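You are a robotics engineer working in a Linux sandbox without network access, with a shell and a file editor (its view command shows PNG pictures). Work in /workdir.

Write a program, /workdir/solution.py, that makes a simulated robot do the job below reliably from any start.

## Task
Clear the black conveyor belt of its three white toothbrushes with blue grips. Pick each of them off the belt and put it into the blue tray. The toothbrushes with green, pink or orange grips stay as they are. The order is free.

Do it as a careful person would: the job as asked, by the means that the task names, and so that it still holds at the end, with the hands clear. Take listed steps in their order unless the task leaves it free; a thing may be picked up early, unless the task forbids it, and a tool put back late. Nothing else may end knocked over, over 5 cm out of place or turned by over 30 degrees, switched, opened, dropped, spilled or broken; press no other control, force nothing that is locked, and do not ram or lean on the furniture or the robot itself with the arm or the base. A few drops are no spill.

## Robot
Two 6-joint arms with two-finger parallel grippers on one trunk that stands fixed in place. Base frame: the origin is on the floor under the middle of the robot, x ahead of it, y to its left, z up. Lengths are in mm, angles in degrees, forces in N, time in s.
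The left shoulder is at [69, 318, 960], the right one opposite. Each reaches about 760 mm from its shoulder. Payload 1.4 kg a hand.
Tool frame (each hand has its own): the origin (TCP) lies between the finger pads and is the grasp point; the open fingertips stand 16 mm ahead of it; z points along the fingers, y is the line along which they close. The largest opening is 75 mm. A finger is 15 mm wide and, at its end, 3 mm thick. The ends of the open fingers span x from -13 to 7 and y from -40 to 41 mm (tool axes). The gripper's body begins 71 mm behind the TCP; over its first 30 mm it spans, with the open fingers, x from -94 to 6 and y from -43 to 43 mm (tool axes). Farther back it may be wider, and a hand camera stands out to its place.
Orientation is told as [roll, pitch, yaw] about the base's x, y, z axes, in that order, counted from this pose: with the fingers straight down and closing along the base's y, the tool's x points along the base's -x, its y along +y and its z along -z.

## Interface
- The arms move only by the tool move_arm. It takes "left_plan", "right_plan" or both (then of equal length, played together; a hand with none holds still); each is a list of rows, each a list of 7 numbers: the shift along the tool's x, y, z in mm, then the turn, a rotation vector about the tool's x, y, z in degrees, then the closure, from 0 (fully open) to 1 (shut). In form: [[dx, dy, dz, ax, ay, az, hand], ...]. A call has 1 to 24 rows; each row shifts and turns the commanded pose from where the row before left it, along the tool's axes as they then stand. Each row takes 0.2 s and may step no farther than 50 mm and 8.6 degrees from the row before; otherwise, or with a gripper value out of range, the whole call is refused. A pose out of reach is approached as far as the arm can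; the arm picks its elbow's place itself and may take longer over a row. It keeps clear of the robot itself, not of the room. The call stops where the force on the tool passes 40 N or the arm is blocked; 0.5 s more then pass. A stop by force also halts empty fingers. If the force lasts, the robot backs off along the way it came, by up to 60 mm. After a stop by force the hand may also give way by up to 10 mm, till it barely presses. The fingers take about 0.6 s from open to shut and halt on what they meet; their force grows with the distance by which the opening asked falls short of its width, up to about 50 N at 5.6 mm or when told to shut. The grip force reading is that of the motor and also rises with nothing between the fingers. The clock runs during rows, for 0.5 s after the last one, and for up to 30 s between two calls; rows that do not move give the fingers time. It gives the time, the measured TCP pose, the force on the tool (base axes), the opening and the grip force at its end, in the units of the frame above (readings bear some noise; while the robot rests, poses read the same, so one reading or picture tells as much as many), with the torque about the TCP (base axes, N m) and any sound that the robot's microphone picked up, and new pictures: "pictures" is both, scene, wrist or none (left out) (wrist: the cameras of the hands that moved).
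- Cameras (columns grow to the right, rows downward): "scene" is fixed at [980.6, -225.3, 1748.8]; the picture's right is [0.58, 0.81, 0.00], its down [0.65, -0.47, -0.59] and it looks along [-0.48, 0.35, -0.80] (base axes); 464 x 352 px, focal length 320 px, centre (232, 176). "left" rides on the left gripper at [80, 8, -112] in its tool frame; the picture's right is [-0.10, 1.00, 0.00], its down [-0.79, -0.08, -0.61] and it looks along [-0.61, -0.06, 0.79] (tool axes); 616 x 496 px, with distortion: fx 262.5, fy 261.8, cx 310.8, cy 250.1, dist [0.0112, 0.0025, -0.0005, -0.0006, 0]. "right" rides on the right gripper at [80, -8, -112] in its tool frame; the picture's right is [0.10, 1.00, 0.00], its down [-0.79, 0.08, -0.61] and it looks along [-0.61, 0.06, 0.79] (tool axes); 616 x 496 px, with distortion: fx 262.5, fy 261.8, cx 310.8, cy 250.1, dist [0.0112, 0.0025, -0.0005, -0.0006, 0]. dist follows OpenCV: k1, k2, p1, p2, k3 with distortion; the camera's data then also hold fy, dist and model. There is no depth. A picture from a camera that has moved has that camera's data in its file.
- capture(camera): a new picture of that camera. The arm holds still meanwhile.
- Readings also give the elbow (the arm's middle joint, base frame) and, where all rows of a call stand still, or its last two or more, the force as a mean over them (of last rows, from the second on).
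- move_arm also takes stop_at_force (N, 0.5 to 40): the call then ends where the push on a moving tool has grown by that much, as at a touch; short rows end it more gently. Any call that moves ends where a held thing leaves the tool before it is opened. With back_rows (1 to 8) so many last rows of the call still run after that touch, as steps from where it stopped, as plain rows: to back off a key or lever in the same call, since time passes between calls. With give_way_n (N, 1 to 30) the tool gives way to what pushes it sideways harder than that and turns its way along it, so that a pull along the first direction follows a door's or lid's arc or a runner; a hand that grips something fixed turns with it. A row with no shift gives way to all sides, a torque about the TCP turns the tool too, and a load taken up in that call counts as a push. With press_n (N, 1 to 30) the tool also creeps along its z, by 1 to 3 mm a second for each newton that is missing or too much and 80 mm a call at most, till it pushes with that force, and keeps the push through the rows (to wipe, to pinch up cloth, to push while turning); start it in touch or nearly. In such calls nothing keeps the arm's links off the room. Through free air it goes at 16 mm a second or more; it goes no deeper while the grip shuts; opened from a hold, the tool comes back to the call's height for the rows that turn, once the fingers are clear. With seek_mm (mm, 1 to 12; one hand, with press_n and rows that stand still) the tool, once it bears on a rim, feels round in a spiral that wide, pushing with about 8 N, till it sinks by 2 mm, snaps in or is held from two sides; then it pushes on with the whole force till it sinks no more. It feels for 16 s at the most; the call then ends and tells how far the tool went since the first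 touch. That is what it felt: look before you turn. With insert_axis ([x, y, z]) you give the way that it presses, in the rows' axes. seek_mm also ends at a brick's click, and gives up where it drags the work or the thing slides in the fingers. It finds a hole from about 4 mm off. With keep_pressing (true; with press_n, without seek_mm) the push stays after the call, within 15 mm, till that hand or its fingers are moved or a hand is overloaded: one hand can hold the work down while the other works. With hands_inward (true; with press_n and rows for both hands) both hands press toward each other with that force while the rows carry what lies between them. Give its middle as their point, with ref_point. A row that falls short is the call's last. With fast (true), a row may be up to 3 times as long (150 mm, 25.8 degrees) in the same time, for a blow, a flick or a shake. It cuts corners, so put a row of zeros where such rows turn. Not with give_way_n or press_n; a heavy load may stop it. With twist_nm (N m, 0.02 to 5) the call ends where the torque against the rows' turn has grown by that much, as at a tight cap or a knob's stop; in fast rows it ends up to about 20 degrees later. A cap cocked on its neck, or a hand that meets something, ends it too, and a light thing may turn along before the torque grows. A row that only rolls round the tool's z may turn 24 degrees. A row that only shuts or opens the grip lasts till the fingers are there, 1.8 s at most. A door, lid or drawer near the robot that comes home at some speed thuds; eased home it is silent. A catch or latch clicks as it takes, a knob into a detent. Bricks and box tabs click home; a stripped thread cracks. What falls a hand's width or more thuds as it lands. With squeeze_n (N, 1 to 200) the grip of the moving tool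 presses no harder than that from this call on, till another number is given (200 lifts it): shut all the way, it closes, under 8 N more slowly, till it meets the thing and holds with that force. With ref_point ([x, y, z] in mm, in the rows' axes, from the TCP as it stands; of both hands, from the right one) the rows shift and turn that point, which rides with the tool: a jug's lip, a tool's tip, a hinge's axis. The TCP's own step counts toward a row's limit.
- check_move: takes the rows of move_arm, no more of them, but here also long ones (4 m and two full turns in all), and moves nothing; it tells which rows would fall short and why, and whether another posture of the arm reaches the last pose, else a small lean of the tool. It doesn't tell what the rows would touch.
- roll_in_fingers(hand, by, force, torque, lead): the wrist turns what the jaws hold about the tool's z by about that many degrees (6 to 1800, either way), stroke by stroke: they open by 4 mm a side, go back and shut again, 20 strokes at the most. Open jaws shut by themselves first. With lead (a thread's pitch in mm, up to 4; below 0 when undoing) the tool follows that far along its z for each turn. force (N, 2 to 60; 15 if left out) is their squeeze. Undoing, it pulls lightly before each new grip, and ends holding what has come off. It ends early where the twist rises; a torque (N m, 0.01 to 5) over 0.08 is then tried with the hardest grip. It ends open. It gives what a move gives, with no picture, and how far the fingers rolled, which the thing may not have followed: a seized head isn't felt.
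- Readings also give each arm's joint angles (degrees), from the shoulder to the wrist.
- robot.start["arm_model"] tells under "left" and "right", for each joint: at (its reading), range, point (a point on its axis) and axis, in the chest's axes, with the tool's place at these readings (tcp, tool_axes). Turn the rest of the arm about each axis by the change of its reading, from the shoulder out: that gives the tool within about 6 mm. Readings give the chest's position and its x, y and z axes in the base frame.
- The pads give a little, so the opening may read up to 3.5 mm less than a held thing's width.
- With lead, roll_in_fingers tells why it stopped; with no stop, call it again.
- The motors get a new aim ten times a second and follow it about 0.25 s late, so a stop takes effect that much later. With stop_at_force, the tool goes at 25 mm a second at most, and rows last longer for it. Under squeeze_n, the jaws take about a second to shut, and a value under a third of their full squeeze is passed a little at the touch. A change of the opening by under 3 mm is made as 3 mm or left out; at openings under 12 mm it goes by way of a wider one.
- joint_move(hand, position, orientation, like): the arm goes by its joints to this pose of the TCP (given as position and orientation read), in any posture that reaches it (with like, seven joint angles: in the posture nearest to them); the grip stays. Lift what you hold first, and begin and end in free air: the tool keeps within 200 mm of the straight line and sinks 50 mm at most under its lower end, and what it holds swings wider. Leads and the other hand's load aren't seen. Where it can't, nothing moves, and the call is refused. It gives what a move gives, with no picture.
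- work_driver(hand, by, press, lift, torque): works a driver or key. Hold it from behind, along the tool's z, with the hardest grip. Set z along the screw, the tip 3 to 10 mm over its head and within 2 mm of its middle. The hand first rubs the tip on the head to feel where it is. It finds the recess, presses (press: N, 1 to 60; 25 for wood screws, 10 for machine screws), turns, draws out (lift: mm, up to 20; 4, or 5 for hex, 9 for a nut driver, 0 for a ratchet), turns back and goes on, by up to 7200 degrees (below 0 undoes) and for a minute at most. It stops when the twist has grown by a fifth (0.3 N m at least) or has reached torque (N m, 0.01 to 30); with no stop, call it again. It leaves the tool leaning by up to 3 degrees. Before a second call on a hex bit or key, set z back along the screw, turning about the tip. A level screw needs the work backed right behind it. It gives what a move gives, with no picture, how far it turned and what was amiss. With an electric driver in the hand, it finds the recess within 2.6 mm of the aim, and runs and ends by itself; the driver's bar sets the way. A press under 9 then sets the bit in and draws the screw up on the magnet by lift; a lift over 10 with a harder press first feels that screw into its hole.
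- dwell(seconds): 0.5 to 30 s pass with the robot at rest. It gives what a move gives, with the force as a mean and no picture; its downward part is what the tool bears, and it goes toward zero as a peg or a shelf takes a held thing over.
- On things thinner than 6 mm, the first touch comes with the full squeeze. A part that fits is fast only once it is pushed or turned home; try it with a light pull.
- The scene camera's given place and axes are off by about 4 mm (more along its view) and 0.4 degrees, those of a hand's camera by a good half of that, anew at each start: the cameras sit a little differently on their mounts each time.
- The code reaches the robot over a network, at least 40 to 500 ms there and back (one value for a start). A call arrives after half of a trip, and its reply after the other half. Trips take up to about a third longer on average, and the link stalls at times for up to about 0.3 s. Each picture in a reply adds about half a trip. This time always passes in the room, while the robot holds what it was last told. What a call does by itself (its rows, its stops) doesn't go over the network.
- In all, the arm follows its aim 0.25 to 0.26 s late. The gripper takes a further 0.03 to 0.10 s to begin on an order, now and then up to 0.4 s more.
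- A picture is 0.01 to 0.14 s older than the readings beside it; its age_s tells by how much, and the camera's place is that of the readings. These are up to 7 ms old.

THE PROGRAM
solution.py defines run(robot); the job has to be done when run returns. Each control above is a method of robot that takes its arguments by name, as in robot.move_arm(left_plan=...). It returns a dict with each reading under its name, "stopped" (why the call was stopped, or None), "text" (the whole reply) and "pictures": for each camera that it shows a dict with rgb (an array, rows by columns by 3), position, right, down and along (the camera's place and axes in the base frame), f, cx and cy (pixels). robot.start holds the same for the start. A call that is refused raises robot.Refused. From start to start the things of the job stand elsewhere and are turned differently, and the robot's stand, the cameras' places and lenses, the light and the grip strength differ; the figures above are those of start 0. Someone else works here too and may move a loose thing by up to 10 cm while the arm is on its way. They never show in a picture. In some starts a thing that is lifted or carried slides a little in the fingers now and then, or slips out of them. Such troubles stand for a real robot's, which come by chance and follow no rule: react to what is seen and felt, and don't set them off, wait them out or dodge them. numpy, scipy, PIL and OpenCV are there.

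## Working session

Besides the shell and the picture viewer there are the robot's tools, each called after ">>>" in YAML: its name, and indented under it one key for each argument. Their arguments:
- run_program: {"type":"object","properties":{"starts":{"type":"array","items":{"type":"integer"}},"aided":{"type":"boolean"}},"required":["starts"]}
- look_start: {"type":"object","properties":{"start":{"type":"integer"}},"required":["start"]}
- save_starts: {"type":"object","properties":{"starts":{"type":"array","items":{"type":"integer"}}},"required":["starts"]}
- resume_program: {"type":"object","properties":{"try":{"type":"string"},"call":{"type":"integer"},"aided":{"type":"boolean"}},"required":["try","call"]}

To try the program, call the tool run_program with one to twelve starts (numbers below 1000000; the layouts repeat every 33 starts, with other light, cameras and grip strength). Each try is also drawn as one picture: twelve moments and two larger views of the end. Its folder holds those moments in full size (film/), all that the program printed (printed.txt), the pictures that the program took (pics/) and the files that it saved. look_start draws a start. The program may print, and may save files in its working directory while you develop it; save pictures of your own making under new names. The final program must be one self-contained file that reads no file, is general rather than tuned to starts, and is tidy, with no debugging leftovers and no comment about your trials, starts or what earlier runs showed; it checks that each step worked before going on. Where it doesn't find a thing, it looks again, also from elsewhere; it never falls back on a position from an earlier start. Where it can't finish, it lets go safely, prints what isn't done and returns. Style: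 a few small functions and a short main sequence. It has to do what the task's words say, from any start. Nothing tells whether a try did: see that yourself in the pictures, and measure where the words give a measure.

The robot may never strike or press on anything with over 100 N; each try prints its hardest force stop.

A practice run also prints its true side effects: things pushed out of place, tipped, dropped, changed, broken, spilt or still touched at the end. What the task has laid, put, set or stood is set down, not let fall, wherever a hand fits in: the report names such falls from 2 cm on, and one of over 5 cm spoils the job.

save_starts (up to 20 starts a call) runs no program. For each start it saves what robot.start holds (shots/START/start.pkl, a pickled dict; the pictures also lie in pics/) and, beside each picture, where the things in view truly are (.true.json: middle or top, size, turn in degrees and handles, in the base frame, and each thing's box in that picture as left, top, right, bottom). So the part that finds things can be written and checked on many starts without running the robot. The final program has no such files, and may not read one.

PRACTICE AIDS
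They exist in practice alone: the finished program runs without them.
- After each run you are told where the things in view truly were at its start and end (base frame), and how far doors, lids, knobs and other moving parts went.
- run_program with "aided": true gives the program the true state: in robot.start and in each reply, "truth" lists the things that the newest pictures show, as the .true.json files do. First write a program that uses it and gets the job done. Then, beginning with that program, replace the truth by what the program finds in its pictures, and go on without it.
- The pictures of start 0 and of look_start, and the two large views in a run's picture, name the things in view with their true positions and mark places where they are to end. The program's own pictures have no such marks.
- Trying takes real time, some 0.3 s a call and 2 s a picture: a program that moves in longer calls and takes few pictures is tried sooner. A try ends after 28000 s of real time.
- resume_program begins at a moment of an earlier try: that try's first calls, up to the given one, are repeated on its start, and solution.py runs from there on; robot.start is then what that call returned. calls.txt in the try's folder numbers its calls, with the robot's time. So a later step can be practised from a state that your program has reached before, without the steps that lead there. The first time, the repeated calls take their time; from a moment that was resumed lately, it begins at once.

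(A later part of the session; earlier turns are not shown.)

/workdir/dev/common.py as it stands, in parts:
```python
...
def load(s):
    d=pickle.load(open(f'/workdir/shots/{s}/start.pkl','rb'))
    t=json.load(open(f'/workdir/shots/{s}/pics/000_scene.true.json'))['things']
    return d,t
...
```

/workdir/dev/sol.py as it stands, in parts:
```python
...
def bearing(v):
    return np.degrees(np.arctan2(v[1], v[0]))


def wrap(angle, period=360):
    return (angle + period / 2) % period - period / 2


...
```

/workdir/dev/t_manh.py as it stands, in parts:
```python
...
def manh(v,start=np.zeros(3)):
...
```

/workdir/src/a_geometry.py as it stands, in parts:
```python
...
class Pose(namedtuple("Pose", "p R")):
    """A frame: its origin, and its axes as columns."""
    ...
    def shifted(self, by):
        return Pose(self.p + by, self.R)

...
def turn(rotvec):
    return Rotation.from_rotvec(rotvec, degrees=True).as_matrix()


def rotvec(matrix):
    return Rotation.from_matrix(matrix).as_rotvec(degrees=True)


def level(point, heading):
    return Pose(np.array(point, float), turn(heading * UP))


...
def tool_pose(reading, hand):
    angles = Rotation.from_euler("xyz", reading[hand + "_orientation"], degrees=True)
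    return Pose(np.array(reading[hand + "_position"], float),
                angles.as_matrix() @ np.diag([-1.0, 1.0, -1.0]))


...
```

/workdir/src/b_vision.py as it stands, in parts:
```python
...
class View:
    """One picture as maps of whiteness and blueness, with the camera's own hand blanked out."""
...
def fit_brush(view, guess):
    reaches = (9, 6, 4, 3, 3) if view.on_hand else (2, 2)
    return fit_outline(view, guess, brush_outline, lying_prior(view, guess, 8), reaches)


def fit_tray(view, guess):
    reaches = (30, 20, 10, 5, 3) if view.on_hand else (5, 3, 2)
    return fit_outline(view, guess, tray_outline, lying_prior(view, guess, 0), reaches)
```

```bash
cd /workdir; cat dev/common.py dev/kin.py dev/draw.py dev/t_manh.py dev/build.sh; cat solution.py
```

```text
import pickle, json, numpy as np, cv2
def load(s):
    d=pickle.load(open(f'/workdir/shots/{s}/start.pkl','rb'))
    t=json.load(open(f'/workdir/shots/{s}/pics/000_scene.true.json'))['things']
    return d,t
def project(p,P):
    q=np.asarray(P,float)-np.asarray(p['position'])
    z=q@np.asarray(p['along']); x=q@np.asarray(p['right'])/z; y=q@np.asarray(p['down'])/z
    if 'dist' in p:
        k1,k2,p1,p2,k3=p['dist']; r2=x*x+y*y; g=1+k1*r2+k2*r2*r2+k3*r2**3
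        x,y=x*g+2*p1*x*y+p2*(r2+2*x*x), y*g+p1*(r2+2*y*y)+2*p2*x*y
    u=p['cx']+p['f']*x; v=p['cy']+p.get('fy',p['f'])*y
    u=np.where(z>1,u,-1e4); v=np.where(z>1,v,-1e4)
    return np.stack([u,v],-1)
def ortho(p,z,x0,x1,y0,y1,res):
    xs=np.arange(x1,x0,-res); ys=np.arange(y1,y0,-res)
    X,Y=np.meshgrid(xs,ys,indexing='ij')
    uv=project(p,np.stack([X,Y,np.full_like(X,z)],-1)).astype(np.float32)
    return cv2.remap(p['rgb'],uv[...,0],uv[...,1],cv2.INTER_CUBIC)
import numpy as np
from scipy.spatial.transform import Rotation as Rot
DOWN=np.diag([-1.,1.,-1.])
AXIS={'left':np.array([60.,300.,960.]),'right':np.array([60.,-300.,960.])}
def pose_of(r,hand):
    return np.array(r[hand+'_position'],float), Rot.from_euler('xyz',r[hand+'_orientation'],degrees=True).as_matrix()@DOWN
def tool(yaw,tilt,roll=0):
    """fingers down, then leaning forward by tilt, heading yaw"""
    return Rot.from_euler('ZXY',[yaw,roll,-tilt],degrees=True).as_matrix()@DOWN
def ik(hand,p,R):
    W=p-44.1*R[:,0]-166.2*R[:,2]-AXIS[hand]
    b=np.arctan2(W[1],W[0]); e=np.array([np.cos(b),np.sin(b),0]); n=np.array([-e[1],e[0],0])
    z=R[:,2]; side=np.arcsin(np.clip(z@n,-1,1)); pitch=np.arctan2(z@e,-z[2])
    r=np.hypot(W[0],W[1])-20-74*np.sin(pitch); h=W[2]+74*np.cos(pitch)
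    D=np.hypot(r,h); L1,L2=264.,252.2
    if D>L1+L2: return None
    a1=np.arctan2(h,r)+np.arccos(np.clip((L1*L1+D*D-L2*L2)/(2*L1*D),-1,1))
    a2=np.arctan2(h-L1*np.sin(a1),r-L1*np.cos(a1))
    j2=90-np.degrees(a1); j4=np.degrees(a1-a2)+13.7; j5=180-j2-j4-np.degrees(pitch)
    x0=-(np.cos(pitch)*e+np.sin(pitch)*np.array([0,0,1.])); y0=np.cross(z,x0)
    j7=np.degrees(np.arctan2(R[:,0]@y0,R[:,0]@x0))
    return np.array([np.degrees(b),j2,j4,j5,np.degrees(side),j7,D])
from sol import *
def overlay(view,items,scale=1.5,gamma=.75):
    im=(255*(view.data['rgb'][:,:,::-1]/255.)**gamma).astype(np.uint8)
    im=cv2.resize(im,None,fx=scale,fy=scale,interpolation=cv2.INTER_CUBIC)
    m=cv2.resize(np.isnan(view.maps[...,0]).astype(np.uint8),None,fx=scale,fy=scale)
    cv2.drawContours(im,cv2.findContours(m,cv2.RETR_LIST,cv2.CHAIN_APPROX_NONE)[0],-1,(0,120,255),1)
    for pose,outline,col in items:
        for pts,_ in outline(pose.into(view.eye.p)):
            uv=(view.project(pose.out(pts))+.5)*scale-.5
            cv2.polylines(im,[(uv*16).astype(np.int32)],False,col,1,cv2.LINE_AA,4)
    return im
def bench_outline(eye):
    L=[[(600,0,830),(0,0,830),(0,400,830),(600,400,830)],[(750,-405,900),(335,-405,900),(335,-155,900),(750,-155,900)],[(272,-22,830),(272,-22,1200)]]
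    return [(np.array([np.array(q[:2])@BENCH_AXES+q[2]*UP for q in l]),0) for l in L]
def sheet(ims,cols,out='/tmp/o.png'):
    ims=list(ims)
    while len(ims)%cols: ims.append(np.zeros_like(ims[0]))
    cv2.imwrite(out,np.vstack([np.hstack(ims[i:i+cols]) for i in range(0,len(ims),cols)]))
import sys,time; sys.path.insert(0,'/workdir/dev')
from common import load,pickle
from draw import *
np.set_printoptions(precision=1,suppress=True,linewidth=200,formatter={'float':lambda v:'%5.1f'%v})
def manh(v,start=np.zeros(3)):
    d=v.data; g=cv2.cvtColor(d['rgb'],cv2.COLOR_RGB2GRAY)
    g=(255*(cv2.GaussianBlur(g,(0,0),.8)/255.)**.6).astype(np.uint8)
    seg=cv2.createLineSegmentDetector().detect(g)[0].reshape(-1,2,2)
    ln=np.linalg.norm(seg[:,0]-seg[:,1],axis=1); mid=seg.mean(1)
    ok=(ln>22)&np.isfinite(v.read(mid[None])[0][0])&~((mid[:,1]>325)&(np.abs(mid[:,0]-310)<170))
    seg,ln=seg[ok],ln[ok]
    K=np.array([[d['f'],0,d['cx']],[0,d['fy'],d['cy']],[0,0,1]])
    n=cv2.undistortPoints(seg.reshape(-1,1,2),K,np.array(d['dist'])).reshape(-1,2,2)
    rays=unit(np.dstack([n,np.ones(n.shape[:2])]))@v.eye.R.T
    N=unit(np.cross(rays[:,0],rays[:,1])); M=unit(rays.sum(1))
    A=np.vstack([BENCH_AXES,UP])
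    def miss(r):
        a=A@turn(r)
        return (np.degrees(np.abs(N@a.T))/np.maximum(np.sqrt(1-(M@a.T)**2),.3)).min(1)
    w=np.minimum(ln,150)
    grid=box_points(*[np.arange(-9,9.1,1.5)]*3)
    sc=[np.sum(w/(1+(miss(r)/1.5)**2))*(1-.0005*r@r) for r in grid]; r=grid[np.argmax(sc)]
    for tol in (1.2,.6):
        r=least_squares(lambda r:np.r_[np.sqrt(w/50*(lambda m:m*m/(1+m*m))(miss(r)/tol)+1e-9),r/12],r).x
    m=miss(r)
    return r,w[m<.7].sum(),w.sum()
if __name__=='__main__':
  for run in ('006_start24','006_start9','005_start1'):
    log=pickle.load(open(f'/workdir/runs/{run}/log.pkl','rb'))
    for i,r in enumerate(log):
        if 'left' not in r['pictures'] or (run[-2:]!='24' and i in (5,6,8,9,11,12)): continue
        v=View(r,'left'); t0=time.time(); e,a,b=manh(v); T=tool_pose(r,'left')
        print(run,'%2d'%i,np.delete(r['left_joint angles'],2),'err',e,'tool',T.R.T@e,'%4.0f/%4.0f'%(a,b))
#!/bin/bash
cd /workdir; cat src/[a-z]_*.py > ${1:-dev/sol.py}
import numpy as np, pickle
from scipy.spatial.transform import Rotation as Rot
DOWN=np.diag([-1.,1.,-1.]); AX=np.array([60.,300,0])
np.set_printoptions(precision=1,suppress=True,linewidth=200)
def pose_of(r,hand='left'):
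    return np.array(r[hand+'_position'],float), Rot.from_euler('xyz',r[hand+'_orientation'],degrees=True).as_matrix()@DOWN
def tool(yaw,tilt,roll=0):
    return Rot.from_euler('ZXY',[yaw,roll,-tilt],degrees=True).as_matrix()@DOWN
def rows(p,R,q,S,g,step=40,turn=8):
    w=Rot.from_matrix(R.T@S).as_rotvec(degrees=True)
    n=int(max(1,np.ceil(np.linalg.norm(q-p)/step),np.ceil(np.linalg.norm(w)/turn)))
    out=[]
    for i in range(n):
        out.append([*(R.T@(q-p)/n),*(w/n),g]); R=R@Rot.from_rotvec(w/n,degrees=True).as_matrix()
    return [[float(v) for v in r] for r in out]
def hd(a): return np.array([np.cos(np.radians(a)),np.sin(np.radians(a)),0])
def run(robot):
    log=[]
    st={'c':pose_of(robot.start),'g':0}
    def go(q,S,g=None,tag='',step=40,**k):
        q=np.array(q,float)
        if g is not None: st['g']=g
        r=robot.move_arm(left_plan=rows(*st['c'],q,S,st['g'],step),**k)
        st['c']=(q,S); r['cmd']=(q,S); r['tag']=tag; log.append(r)
        return r
    def cyl(r,b,z): return AX+r*hd(b)+[0,0,z]
    p,R=pose_of(robot.start)
    go(p+[0,0,60],R,tag='up')
    b0=np.degrees(np.arctan2(p[1]-300,p[0]-60))
    go(cyl(280,b0,1010),tool(b0,20),tag='up2')
    go(cyl(350,30,1010),tool(45,15),1,tag='view',pictures='wrist')
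    b=[t for t in robot.start['truth'] if t['name']=='blank toothbrush'][2]
    c=np.array(b['centre']); yaw=(b['yaw']-45+90)%180-90+45
    def cam_at(P,S): return P-S@[80,8,-112]
    for off,h,tilt,hh in ((-5,145,0,-90),(40,140,5,-90),(80,110,15,-90),(100,85,28,-90),(110,70,40,-90),(100,75,35,-60)):
        S=tool(yaw+hh,tilt)
        q=cam_at(c-off*hd(yaw+hh)+[0,0,h],S)
        if off<0: go(q+[-60,-30,40],tool(yaw-45,10))
        go(q,S,tag='b',pictures='wrist'); print(q,log[-1]['left_position'])
    go(cyl(380,30,1010),tool(0,20))
    go(cyl(220,25,1010),tool(25,20),tag='back')
    go(cyl(220,-5,1010),tool(-5,20),tag='swing',pictures='wrist')
    go(cyl(220,-32,1010),tool(-32,20),tag='swing',pictures='wrist')
    for r,z,t in ((420,980,10),(480,950,10),(520,950,20),(520,900,25),(540,900,35),(560,900,45)):
        go(cyl(r,-32,z),tool(-32,t),tag='t',pictures='both')
    pickle.dump(log,open('log.pkl','wb'))
```

```bash
cd /workdir; ls runs/007_start1 runs/007_start1/pics runs/006_start24/pics; cat dev/sheet.py; python dev/sheet.py /tmp/o.png 3 0.8 $(ls runs/007_start1/pics/*left.png | head -12)
```

```text
runs/006_start24/pics:
000_left.json
000_left.png
000_right.json
000_right.png
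000_scene.json
000_scene.png
003_left.json
003_left.png
005_left.json
005_left.png
006_left.json
006_left.png
007_left.json
007_left.png
008_left.json
008_left.png
010_left.json
010_left.png
011_left.json
011_left.png
012_left.json
012_left.png
013_left.json
013_left.png
015_left.json
015_left.png
016_left.json
016_left.png
033_left.json
033_left.png
034_left.json
034_left.png
047_left.json
047_left.png
049_left.json
049_left.png
058_left.json
058_left.png

runs/007_start1:
calls.txt
film
film.png
log.pkl
pics
printed.txt
solution.py

runs/007_start1/pics:
000_left.json
000_left.png
000_right.json
000_right.png
000_scene.json
000_scene.png
003_left.json
003_left.png
006_left.json
006_left.png
007_left.json
007_left.png
009_left.json
009_left.png
010_left.json
010_left.png
011_left.json
011_left.png
012_left.json
012_left.png
016_left.json
016_left.png
018_left.json
018_left.png
019_left.json
019_left.png
019_scene.json
019_scene.png
020_left.json
020_left.png
020_scene.json
020_scene.png
021_left.json
021_left.png
021_scene.json
021_scene.png
022_left.json
022_left.png
022_scene.json
022_scene.png
023_left.json
023_left.png
023_scene.json
023_scene.png
024_left.json
024_left.png
024_scene.json
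024_scene.png
import sys, cv2, numpy as np, os
out=sys.argv[1]; cols=int(sys.argv[2]); sc=float(sys.argv[3]); fs=sys.argv[4:]
ims=[]
for f in fs:
    im=cv2.imread(f); im=cv2.resize(im,(int(616*sc),int(496*sc)),interpolation=cv2.INTER_AREA)
    cv2.putText(im,'/'.join(f.split('/')[-3::2])[:-4],(5,16),0,0.5,(0,255,255),1); ims.append(im)
while len(ims)%cols: ims.append(np.zeros_like(ims[0]))
cv2.imwrite(out,np.vstack([np.hstack(ims[i:i+cols]) for i in range(0,len(ims),cols)]))
```

View /tmp/o.png

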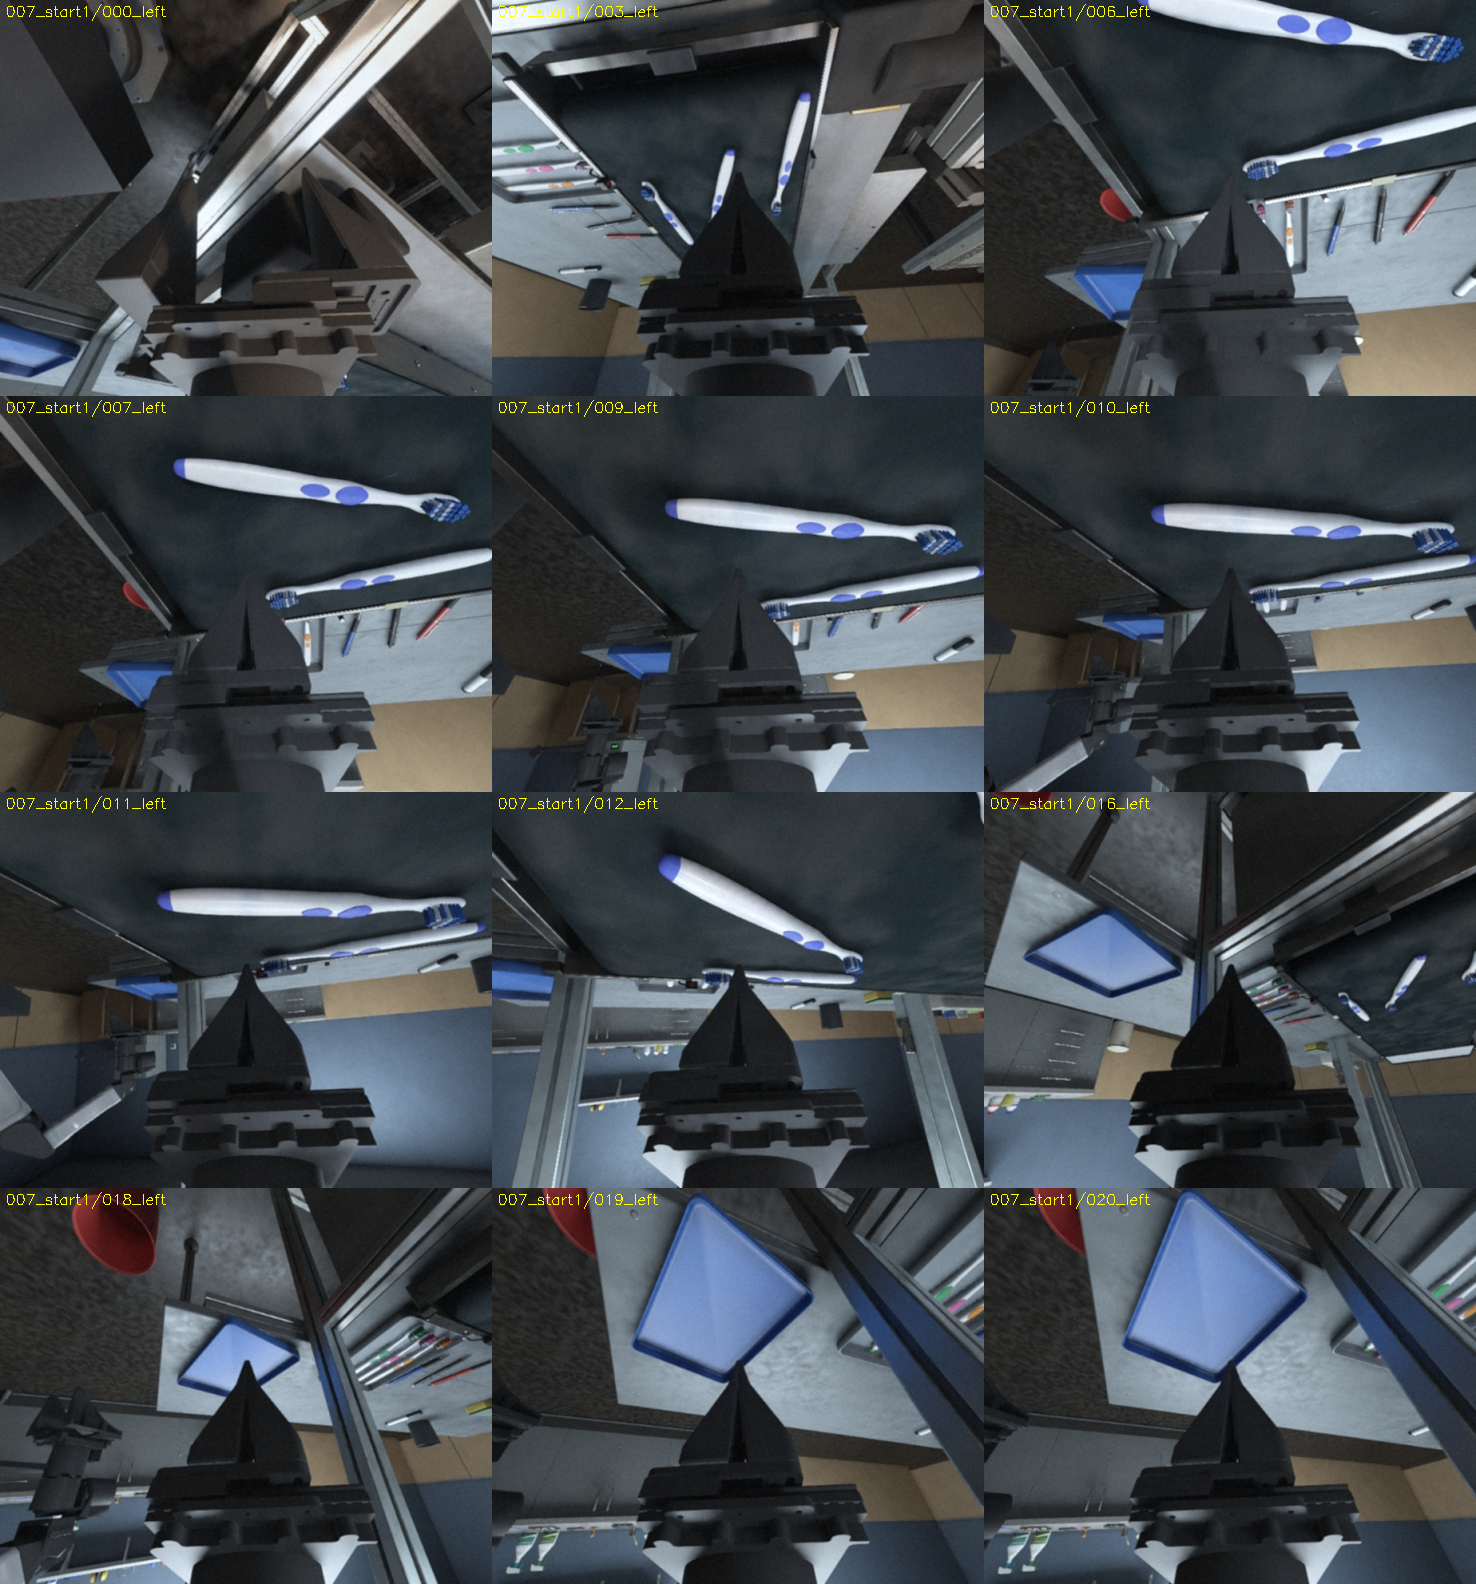

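View /workdir/start0/pics/000_scene.png

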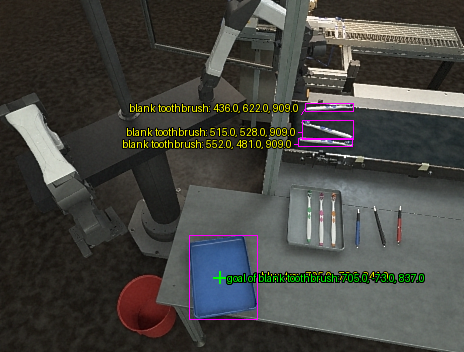

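```bash
cd /workdir; dev/build.sh; cat > dev/t_list.py <<'E'
import sys; sys.path.insert(0,'/workdir/dev')
from common import load,pickle
from sol import *
snap=pickle.load(open('/workdir/dev/snap.pkl','rb'))
print(type(snap), list(snap.items())[:3] if isinstance(snap,dict) else snap[:3])
for s in range(32):
    d,t=load(s)
    tr=[x for x in t if 'tray' in x['name']][0]; c=np.array(tr['centre'])
    L=c[:2]-[60,300]; R=c[:2]-[60,-300]
    print('%2d tray (%4.0f,%4.0f) L r%4.0f b%4.0f rel%4.0f | R r%4.0f b%3.0f rel%4.0f |'%(s,c[0],c[1],np.hypot(*L),bearing(L),wrap(tr['yaw']+90-bearing(L),180),np.hypot(*R),bearing(R),wrap(tr['yaw']+90-bearing(R),180)),
      ' '.join('r%3.0f b%2.0f h%4.0f;'%(np.hypot(*(np.array(b['centre'][:2])-[60,300])),bearing(np.array(b['centre'][:2])-[60,300]),wrap(b['yaw']-bearing(np.array(b['centre'][:2])-[60,300]))) for b in t if 'tooth' in b['name']))
E
python dev/t_list.py
```

```text
<class 'dict'> [(0, (282, 250)), (1, (232, 250)), (2, (232, 300))]
 0 tray ( 705, -73) L r 745 b -30 rel   3 | R r 684 b 19 rel -46 | r524 b20 h  25; r509 b27 h-177; r495 b41 h  18;
 1 tray ( 518,  12) L r 541 b -32 rel -28 | R r 554 b 34 rel  86 | r554 b22 h-155; r422 b40 h  -3; r487 b29 h  -5;
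 2 tray ( 584, -55) L r 633 b -34 rel -35 | R r 578 b 25 rel  86 | r503 b15 h  27; r474 b19 h  26; r468 b25 h  12;
 3 tray ( 611, -58) L r 657 b -33 rel  19 | R r 602 b 24 rel -38 | r510 b22 h-160; r437 b37 h-171; r437 b32 h  13;
 4 tray ( 614,-158) L r 719 b -40 rel -41 | R r 572 b 14 rel  85 | r478 b18 h  27; r542 b26 h  20; r509 b29 h-167; r631 b-7 h 142; r659 b-5 h 140; r683 b-2 h 136;
 5 tray ( 624, -55) L r 666 b -32 rel -51 | R r 615 b 23 rel  74 | r468 b22 h-173; r474 b29 h  17; r421 b41 h  -4;
 6 tray ( 505,  27) L r 522 b -32 rel  -2 | R r 552 b 36 rel -70 | r560 b28 h  13; r531 b37 h   1; r466 b47 h   3;
 7 tray ( 526,  21) L r 543 b -31 rel  39 | R r 566 b 35 rel -27 | r460 b20 h-145; r478 b28 h-165; r508 b36 h  23;
 8 tray ( 694, -82) L r 740 b -31 rel  42 | R r 670 b 19 rel  -8 | r524 b10 h-141; r468 b20 h  11; r496 b31 h   8;
 9 tray ( 549,  35) L r 556 b -28 rel  53 | R r 593 b 34 rel  -9 | r549 b20 h-139; r507 b28 h-149; r432 b35 h 177;
10 tray ( 648,-118) L r 721 b -35 rel   1 | R r 616 b 17 rel -51 | r524 b20 h  25; r549 b29 h  31; r534 b38 h-173;
11 tray ( 657, -40) L r 687 b -30 rel -44 | R r 651 b 24 rel  82 | r488 b23 h  48; r439 b31 h  14; r488 b43 h  35;
12 tray ( 564,  -4) L r 589 b -31 rel -86 | R r 584 b 30 rel  33 | r504 b13 h  32; r466 b19 h  34; r500 b31 h  16;
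13 tray ( 509,  11) L r 534 b -33 rel -85 | R r 546 b 35 rel  27 | r470 b17 h-137; r455 b24 h  21; r422 b36 h-131; r566 b-6 h 141; r594 b-4 h 139; r618 b-1 h 135;
14 tray ( 632,  10) L r 641 b -27 rel  -8 | R r 651 b 28 rel -63 | r485 b21 h-156; r500 b31 h-154; r434 b44 h   4;
15 tray ( 515, -54) L r 576 b -38 rel -73 | R r 517 b 28 rel  41 | r523 b21 h-142; r567 b31 h-166; r505 b36 h  21;
16 tray ( 576, -45) L r 621 b -34 rel  53 | R r 576 b 26 rel  -7 | r465 b32 h   6; r455 b24 h  21; r466 b40 h-167;
17 tray ( 540, -52) L r 595 b -36 rel -68 | R r 540 b 27 rel  49 | r543 b17 h-156; r464 b22 h-133; r546 b39 h   0;
18 tray ( 578,  15) L r 591 b -29 rel -14 | R r 606 b 31 rel -74 | r471 b17 h  33; r477 b23 h-159; r417 b39 h-162;
19 tray ( 441,  13) L r 477 b -37 rel -35 | R r 493 b 39 rel  69 | r460 b21 h  21; r471 b31 h-168; r448 b38 h-155;
20 tray ( 585, -76) L r 646 b -36 rel -67 | R r 571 b 23 rel  54 | r507 b18 h-163; r470 b31 h   6; r441 b42 h-170;
21 tray ( 559, -22) L r 594 b -33 rel   6 | R r 571 b 29 rel -56 | r568 b22 h  20; r501 b26 h  19; r581 b37 h  -6;
22 tray ( 543,  -7) L r 572 b -32 rel -90 | R r 565 b 31 rel  27 | r474 b17 h  20; r458 b26 h 177; r429 b39 h   6;
23 tray ( 556, -21) L r 591 b -33 rel  40 | R r 569 b 29 rel -22 | r558 b19 h-147; r455 b24 h  21; r505 b40 h -15;
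24 tray ( 601,  -3) L r 620 b -29 rel  -5 | R r 617 b 29 rel -63 | r520 b26 h-179; r488 b32 h  13; r497 b38 h  -8;
25 tray ( 667, -56) L r 704 b -30 rel  84 | R r 654 b 22 rel  32 | r599 b17 h  50; r528 b23 h-149; r521 b34 h  -5;
26 tray ( 560, -24) L r 596 b -33 rel -30 | R r 571 b 29 rel  88 | r575 b23 h-166; r427 b42 h   5; r544 b28 h  19;
27 tray ( 634, -74) L r 685 b -33 rel  50 | R r 617 b 21 rel  -4 | r520 b11 h  24; r483 b19 h-149; r446 b27 h  37;
28 tray ( 482,  83) L r 475 b -27 rel -52 | R r 570 b 42 rel  59 | r441 b29 h  16; r427 b35 h-162; r461 b43 h-178;
29 tray ( 619,-144) L r 714 b -38 rel -45 | R r 580 b 16 rel  81 | r503 b19 h-164; r446 b27 h-155; r484 b39 h  35;
30 tray ( 506,  26) L r 523 b -32 rel -85 | R r 552 b 36 rel  27 | r478 b18 h  27; r504 b28 h-159; r563 b35 h  10;
31 tray ( 588, -55) L r 636 b -34 rel -65 | R r 582 b 25 rel  56 | r504 b13 h  32; r474 b19 h  26; r501 b32 h 167;
```

```bash
cd /workdir; python - <<'E'
import cv2,numpy as np
fs=['runs/007_start1/pics/003_left.png','runs/006_start24/pics/003_left.png','runs/006_start9/pics/003_left.png','runs/007_start1/pics/016_left.png']
ims=[cv2.resize((255*(cv2.imread(f)/255.)**.6).astype(np.uint8),None,fx=1.4,fy=1.4,interpolation=cv2.INTER_CUBIC) for f in fs]
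cv2.imwrite('/tmp/o.png',np.vstack([np.hstack(ims[:2]),np.hstack(ims[2:])]))
E
```

```text
(no output)
```

View /tmp/o.png

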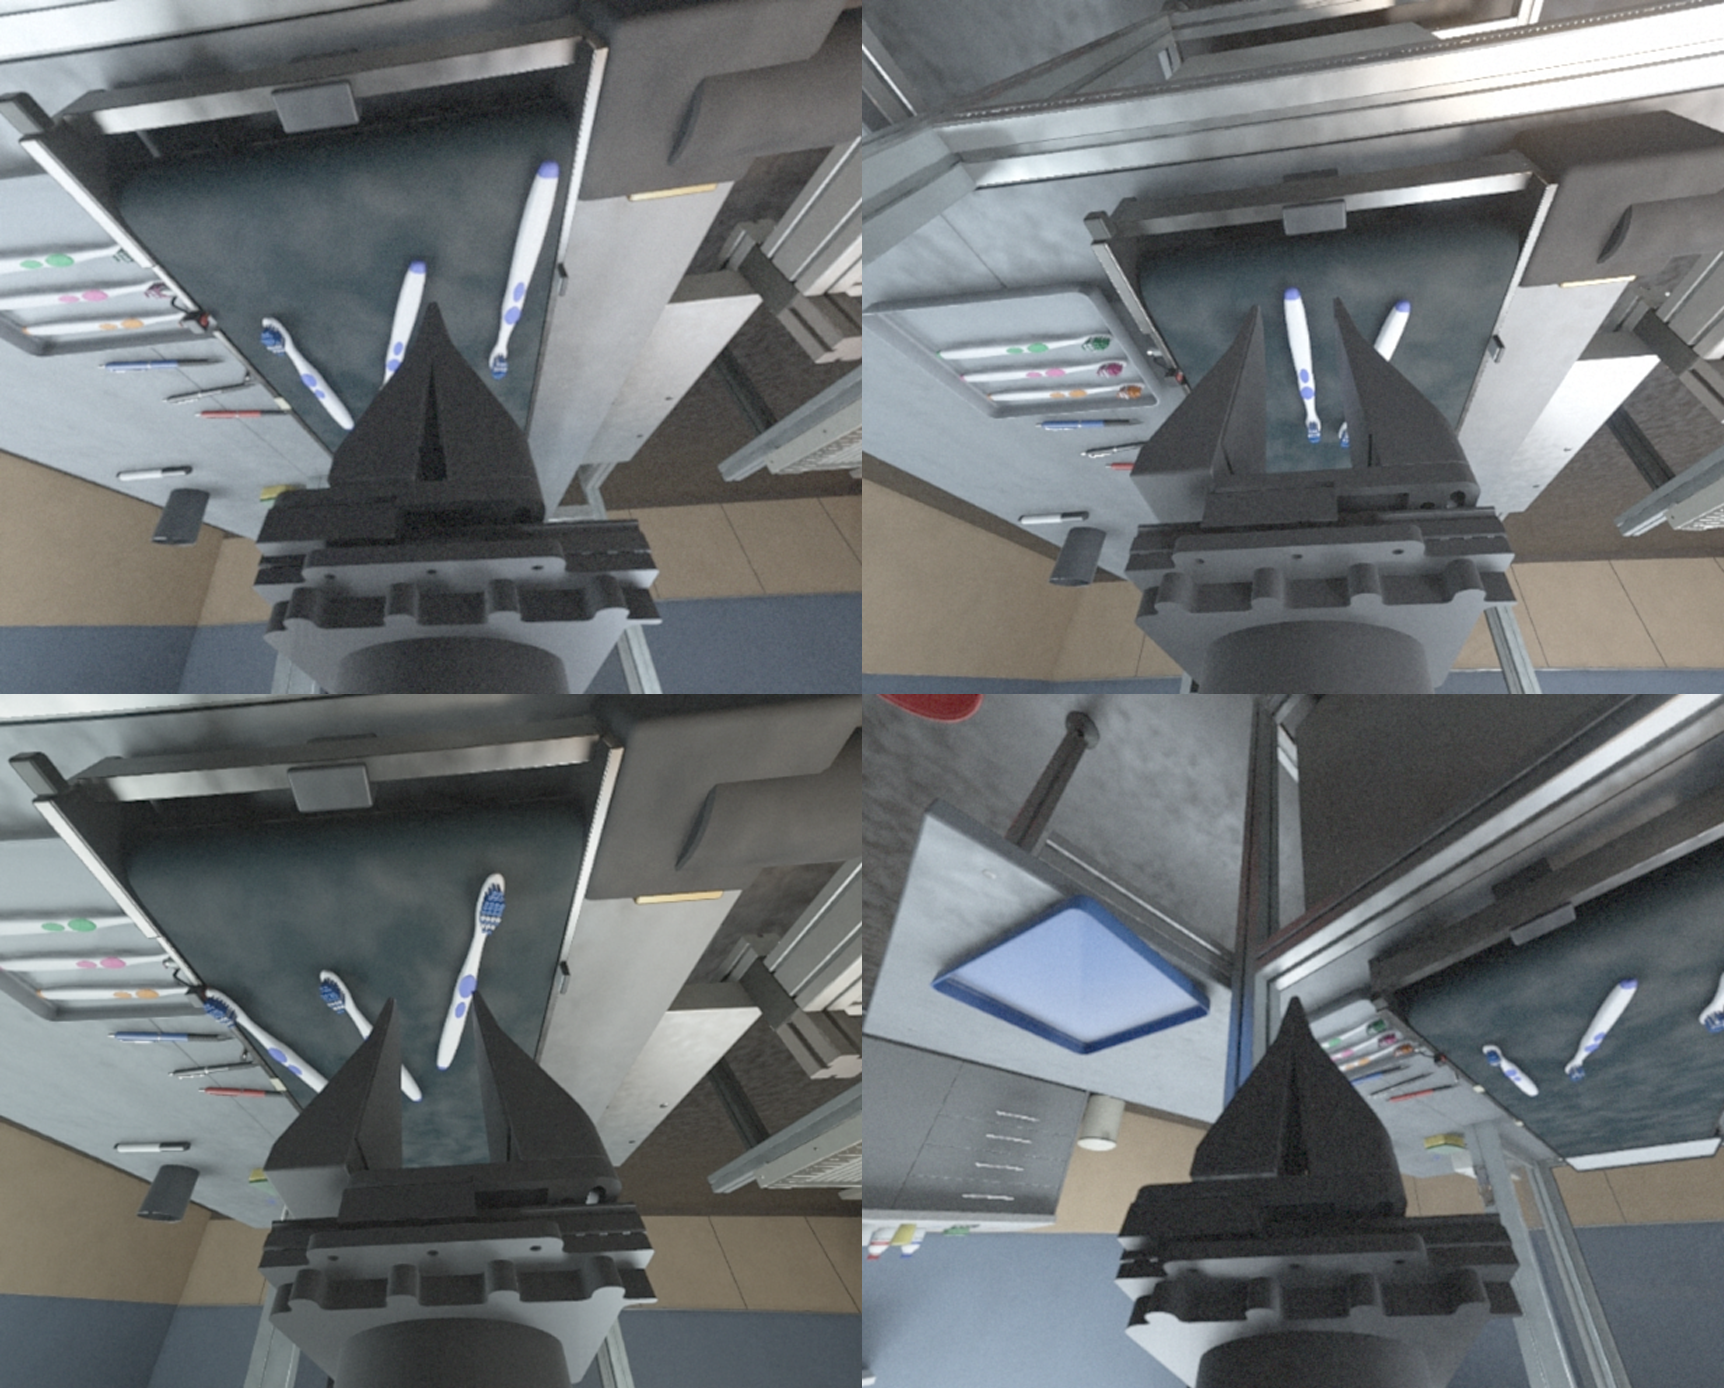

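```bash
cd /workdir; cat > dev/t_pivot.py <<'E'
import sys; sys.path.insert(0,'/workdir/dev')
from t_manh import *
SH=np.array([60.,300,960]); WR=np.array([-44.1,0,-166.2])
for run in ('006_start24','006_start9','005_start1'):
    log=pickle.load(open(f'/workdir/runs/{run}/log.pkl','rb')); bend=None
    for i,r in enumerate(log):
        if 'left' not in r['pictures']: continue
        v=View(r,'left'); T=tool_pose(r,'left'); W=T.out(WR); A=level(W,bearing(W-SH))
        e,a,b=manh(v)
        if bend is None: bend=A.R.T@e
        Q=turn(A.R@bend); v.eye=Pose(W+Q@(v.eye.p-W),Q@v.eye.R)
        out=[]
        for t in r['truth']:
            c=np.array(t['centre'],float)
            if t['name']=='blank toothbrush' and abs(c[2]-909)<3:
                g=level([c[0],c[1],900],t['yaw']); best=None
                for dx in (-12,0,12):
                  for dy in (-12,0,12):
                    p,n=fit_brush(v,g.shifted([dx,dy,0]))
                    if best is None or n>best[1]: best=(p,n)
                p,n=best
                if n>70: out.append('%s n%3d pitch%5.1f dh%5.1f'%(A.R.T@(p.p-g.p),n,np.degrees(np.arcsin(p.R[2,0])),wrap(p.heading-g.heading)))
            if t['name']=='blue tray':
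                g=level([c[0],c[1],830],t['yaw']+90); p,n=fit_tray(v,g)
                if n>50: out.append('TRAY %s n%3d rot%s'%(A.R.T@(p.p-g.p),n,A.R.T@rotvec(p.R@g.R.T)))
        print(run[4:],'%2d'%i,'own',A.R.T@e,' | '.join(out))
E
python dev/t_pivot.py
```

```text
start24  2 own [ -1.5   6.3  -1.4] [-18.4   5.9   8.2] n115 pitch  0.6 dh -0.1
start24  3 own [ -3.3   9.1  -2.4] [  1.7   8.5  23.5] n103 pitch  3.8 dh  1.1
start24  4 own [ -1.3   6.2  -1.9] [-11.0   5.3   3.9] n129 pitch -1.7 dh  0.2 | [-16.4   5.1   6.2] n 82 pitch  0.6 dh  0.9 | [-17.1   4.2   7.9] n110 pitch -0.3 dh  1.2
start24  5 own [ -1.4   6.7  -2.6] [-10.9  10.1   6.8] n124 pitch -0.9 dh  0.4 | [-14.6  10.4   7.7] n109 pitch  0.7 dh  2.0 | [-13.8   8.8   6.8] n104 pitch  2.1 dh  0.2
start24  6 own [ -1.3   6.5  -2.1] [-12.3   9.1   8.2] n110 pitch  0.9 dh  0.2 | [-10.9   9.7   6.1] n110 pitch  2.1 dh  1.1 | [-16.1   7.1  10.3] n104 pitch  0.7 dh  1.2
start24  7 own [ -1.4   7.3  -1.9] [-11.8   6.4  10.2] n102 pitch  1.5 dh  0.3 | [-13.0   6.1  11.1] n 93 pitch  1.3 dh  1.3 | [-12.1   6.1   9.3] n109 pitch  2.8 dh -0.3
start24  8 own [ -1.0   6.6  -2.2] [-11.3   8.0   7.6] n122 pitch -1.2 dh  0.3 | [-18.6   5.3  10.8] n101 pitch  1.3 dh  0.7
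start24  9 own [ -1.5   7.1  -2.1] [-11.6   5.0   9.1] n120 pitch -1.2 dh -0.6 | [-15.7   2.9  10.7] n112 pitch  1.0 dh  1.7 | [-13.2   4.8   7.9] n112 pitch  4.4 dh -3.0
start24 10 own [ -0.4   6.5  -2.2] [-11.9   6.7   9.5] n 99 pitch -0.8 dh  0.7 | [-15.4   7.2   8.9] n102 pitch  0.2 dh  1.2 | [-19.9   3.9  11.1] n 88 pitch  1.7 dh  0.8
start24 11 own [ -1.3   6.4  -2.3] [-12.7   6.1   6.6] n106 pitch -1.0 dh -0.4 | [-17.1   4.7   8.0] n 91 pitch  0.5 dh  1.4 | [-16.1   5.0   6.9] n109 pitch  2.0 dh -0.1
start24 12 own [ -1.1   7.0  -2.0] [ -9.3   8.0  11.8] n121 pitch -1.4 dh -0.1 | [-12.5   5.9  12.1] n103 pitch  2.1 dh  0.4
start24 26 own [ -0.8   6.2  -1.7] [-14.4   9.5  11.1] n103 pitch  2.4 dh -1.0 | [-14.3   8.2   9.9] n 89 pitch  0.6 dh  0.5 | [-12.9   7.9   7.9] n100 pitch  1.6 dh  0.3
start24 27 own [ -0.7   6.5  -2.0] [-11.7  10.3  10.2] n 88 pitch  2.4 dh -1.2 | [-10.5   9.3   9.4] n 72 pitch  1.1 dh  1.1 | [-11.1   9.5   8.0] n 88 pitch  1.6 dh  0.6
start24 38 own [ -0.7   6.0  -2.0] [-14.7  12.1   6.1] n 85 pitch  2.8 dh -1.7 | [-11.0   9.2   3.2] n 89 pitch  1.2 dh  0.7
start24 40 own [ -0.7   6.1  -1.8] [-11.0   8.1   5.3] n107 pitch  1.5 dh -0.1
start24 47 own [ -0.8   5.8  -1.8] [-11.1   6.7   6.9] n121 pitch -0.6 dh  1.7
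start9  2 own [ -1.8   0.2   1.2] [ -2.7  -6.3   0.8] n 83 pitch  2.1 dh -0.8 | [  1.7  -4.9  -2.3] n109 pitch -1.9 dh -0.4
start9  3 own [ -1.6   0.4   1.3] [ -2.3  -7.7   1.5] n105 pitch  2.4 dh -1.2 | [ -0.2  -7.5   0.7] n 92 pitch -1.1 dh  0.6 | [  0.1  -6.6  -1.4] n104 pitch -1.7 dh -0.6
start9  4 own [ -1.9   0.6   1.2] [ -1.2  -6.7   2.1] n107 pitch  2.3 dh -1.2 | [  1.0  -6.6   0.3] n113 pitch -0.2 dh  0.3 | [ -0.8  -6.7   2.3] n 90 pitch -0.5 dh  0.1
start9  5 own [ -1.9   0.2   0.4] [ -1.5  -1.2   1.0] n103 pitch  0.3 dh  1.2 | [  0.7  -1.9  -0.6] n104 pitch -0.2 dh  0.5 | [ -3.1  -6.1   4.6] n 85 pitch  1.7 dh  1.5
start9  6 own [ -1.9   0.4   0.8] [ -0.7  -2.2   1.6] n113 pitch  0.0 dh  1.3 | [ -0.4  -3.0   1.1] n116 pitch -0.7 dh  0.9 | [ -1.1  -4.5   2.5] n 84 pitch  0.5 dh  0.7
start9  7 own [ -1.9   0.3   0.8] [ -1.5  -4.8   1.5] n113 pitch  0.1 dh  0.9 | [  1.1  -5.1  -0.7] n114 pitch -1.2 dh  0.4 | [ -2.7  -9.3   5.2] n 86 pitch  1.6 dh  1.1
start9  8 own [ -1.7   0.7   1.0] [ -0.3  -4.2   1.8] n 97 pitch  2.3 dh -1.2 | [ -1.4  -4.4   2.2] n 98 pitch  2.7 dh -0.9 | [ -2.6  -5.3   4.5] n 88 pitch  0.5 dh  0.5
start9  9 own [ -2.1  -0.0   0.6] [ -1.4  -4.2  -0.5] n107 pitch -0.0 dh  1.5 | [  2.1  -2.2  -3.5] n112 pitch -1.3 dh  0.3 | [ -2.8  -7.1   1.5] n 95 pitch  0.8 dh  0.4
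start9 10 own [ -1.8   0.7   0.6] [  7.9  -5.6  -2.1] n101 pitch  0.2 dh  1.4 | [  3.3  -1.8  -0.6] n119 pitch -1.0 dh  1.7
start9 11 own [ -1.8   0.0   0.4] [  0.8  -4.5  -1.3] n111 pitch -0.6 dh  1.9 | [  2.2  -3.7  -2.6] n115 pitch -1.4 dh  0.6 | [ -3.1  -8.3   3.5] n 98 pitch  1.0 dh  0.7
start9 12 own [ -1.8   0.3   0.6] [ -1.3  -3.4   0.5] n106 pitch  1.8 dh -0.2 | [  2.6  -2.0  -3.0] n103 pitch -2.6 dh  0.9 | [ -2.7  -7.3   4.5] n 83 pitch  1.5 dh  1.3
start9 26 own [ -1.7   0.8   1.0] [  8.2  -7.3  -1.9] n 89 pitch -0.9 dh  3.7 | [  3.6  -3.3   0.5] n 84 pitch -0.9 dh  2.5 | [  1.1  -2.7  -0.0] n118 pitch -1.4 dh  0.8
start9 27 own [ -1.9   0.7   0.9] [ 14.8 -10.7  -3.0] n 87 pitch -1.7 dh  6.2 | [  1.7  -2.5  -0.3] n121 pitch -1.3 dh  0.9
start9 38 own [ -1.8   0.5   0.8] [ 19.7 -12.8  -5.0] n 77 pitch -1.4 dh 10.0 | [  2.6  -1.9  -2.4] n104 pitch -1.0 dh  0.9
start9 40 own [ -1.7   0.3   1.1] [ 32.7 -28.6  -8.2] n101 pitch -0.1 dh  3.7
start9 47 own [ -1.9   0.5   1.1] [  7.5  -9.9  -2.2] n115 pitch -1.7 dh  4.7 | [  0.0  -6.0   1.0] n 92 pitch  1.8 dh -0.6
start1  2 own [  0.8   0.7  -1.2] [ -3.4   0.1   5.9] n114 pitch -0.3 dh  0.3 | [ -5.7   1.4   6.8] n114 pitch -0.1 dh  0.5
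start1  3 own [  0.8   0.8  -1.3] [ -3.3  -0.6   7.6] n 96 pitch -0.4 dh  0.7 | [ -2.4   1.8   4.7] n117 pitch  1.5 dh  0.4
start1  4 own [  1.1   0.8  -0.8] [  1.6  -0.8   3.2] n121 pitch -1.1 dh  0.9 | [ -1.9  -0.1   4.4] n103 pitch  1.0 dh  0.1
start1  5 own [  1.2   0.9  -1.1] [  1.9   1.6   2.1] n122 pitch -1.0 dh  0.0 | [ -4.0  -1.5   7.7] n 82 pitch -0.7 dh  1.7
start1  6 own [  1.0   0.9  -1.2] [  1.7   2.0   2.1] n123 pitch -0.8 dh -0.4 | [ -1.2  -0.2   3.5] n 82 pitch  1.9 dh  0.2
start1  7 own [  1.1   1.0  -1.1] [  1.8   2.2   2.6] n123 pitch -0.7 dh -0.4 | [ -1.2  -0.0   3.8] n 80 pitch  1.8 dh  0.3
start1  8 own [  1.0   1.1  -1.1] [ -1.1  -0.3   3.8] n 80 pitch  2.1 dh  0.1
start1  9 own [  1.4   1.1  -1.0] [ -0.0   1.2   2.7] n 89 pitch  2.4 dh -0.5 | [ -1.7  -1.4   5.2] n 82 pitch  0.9 dh  1.1
start1 11 own [  1.5   0.2  -1.0] [ -4.5  -4.7  -1.1] n110 pitch  2.1 dh -0.8 | TRAY [  7.2 -10.2  -5.4] n 96 rot[ -0.8   0.4  -0.2] | [-10.0  -7.8   1.5] n112 pitch -0.4 dh  0.6
start1 13 own [  2.0   0.6  -1.1] TRAY [ -3.3  -2.6  -0.9] n 85 rot[ -1.3   0.8   0.1]
start1 14 own [  1.9   0.5  -1.3] TRAY [ -3.3  -1.3  -0.5] n 58 rot[ -0.9   0.5  -0.1]
start1 15 own [  2.0   0.3  -1.1] TRAY [ -3.4  -0.4  -0.2] n 54 rot[ -0.9   0.3  -0.2]
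start1 16 own [ -5.7   0.1  10.6] TRAY [ -3.4  -1.6  -0.2] n 55 rot[ -0.6   0.2  -0.1]
start1 17 own [  1.8   0.4  13.8] TRAY [ -3.6  -0.8   0.3] n 52 rot[ -1.1   0.4  -0.1]
start1 18 own [  1.8   0.3  -1.1] TRAY [ -4.0  -1.7  -0.2] n 67 rot[ -1.3   0.6  -0.2]
start1 22 own [  1.0   0.8  -1.2] [  4.7  -1.0   2.6] n103 pitch  0.9 dh  0.1 | [ -1.4   2.8   4.7] n103 pitch  1.4 dh -0.2 | [ -2.9   4.2   6.0] n114 pitch  0.1 dh  0.0
start1 23 own [  0.9   0.8  -1.1] [  8.9  -5.9   0.3] n 94 pitch  0.2 dh  1.9 | [ -0.3   3.0   2.8] n114 pitch  1.1 dh -0.3 | [ -4.0   4.3   4.6] n 89 pitch -0.6 dh -0.6
start1 24 own [ -0.0   0.0  -2.0] [ 32.9 -42.9 -13.0] n 77 pitch  2.3 dh -3.8 | [ -0.2   3.2   3.3] n109 pitch  0.9 dh -0.3
start1 25 own [  1.0   0.7  -1.2] [ 16.6 -13.3  -1.2] n 99 pitch  0.6 dh  1.0 | [ -4.3   5.6   4.9] n 98 pitch -0.3 dh -0.6
start1 26 own [  1.0   0.9  -1.1] [ 10.4  -5.7   0.2] n119 pitch -1.7 dh  3.9 | [ -2.7   3.3   5.9] n113 pitch  0.2 dh -0.1
start1 28 own [  1.4   0.3  -1.1] [  9.0   5.2  -7.1] n112 pitch  0.0 dh  1.3 | TRAY [  8.0  -9.7  -6.2] n 92 rot[ -0.8   0.4   0.0] | [-11.6  -9.1   2.2] n112 pitch -0.6 dh  0.8
start1 30 own [  2.0   0.8  -0.9] TRAY [ -2.7  -4.9   0.3] n 80 rot[ -1.6   0.9  -0.0]
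start1 31 own [  1.6   0.4  -1.2] TRAY [ -3.7  -0.3   0.7] n 54 rot[ -1.2   0.5  -0.0]
start1 32 own [ -4.0  -3.6  12.1] TRAY [ -3.5   1.8   3.2] n 61 rot[ -1.2  -0.0   0.1]
start1 33 own [  2.0   0.4  13.8] TRAY [ -2.6   1.6   1.1] n 58 rot[ -3.0   0.5  -0.4]
start1 34 own [  1.7   0.6  13.8] TRAY [ -2.5   1.3   1.0] n 58 rot[ -3.1   0.7  -0.5]
start1 35 own [  1.7   0.4  -1.3] TRAY [ -4.0   0.7   1.0] n 77 rot[ -1.2   0.6   0.1]
```

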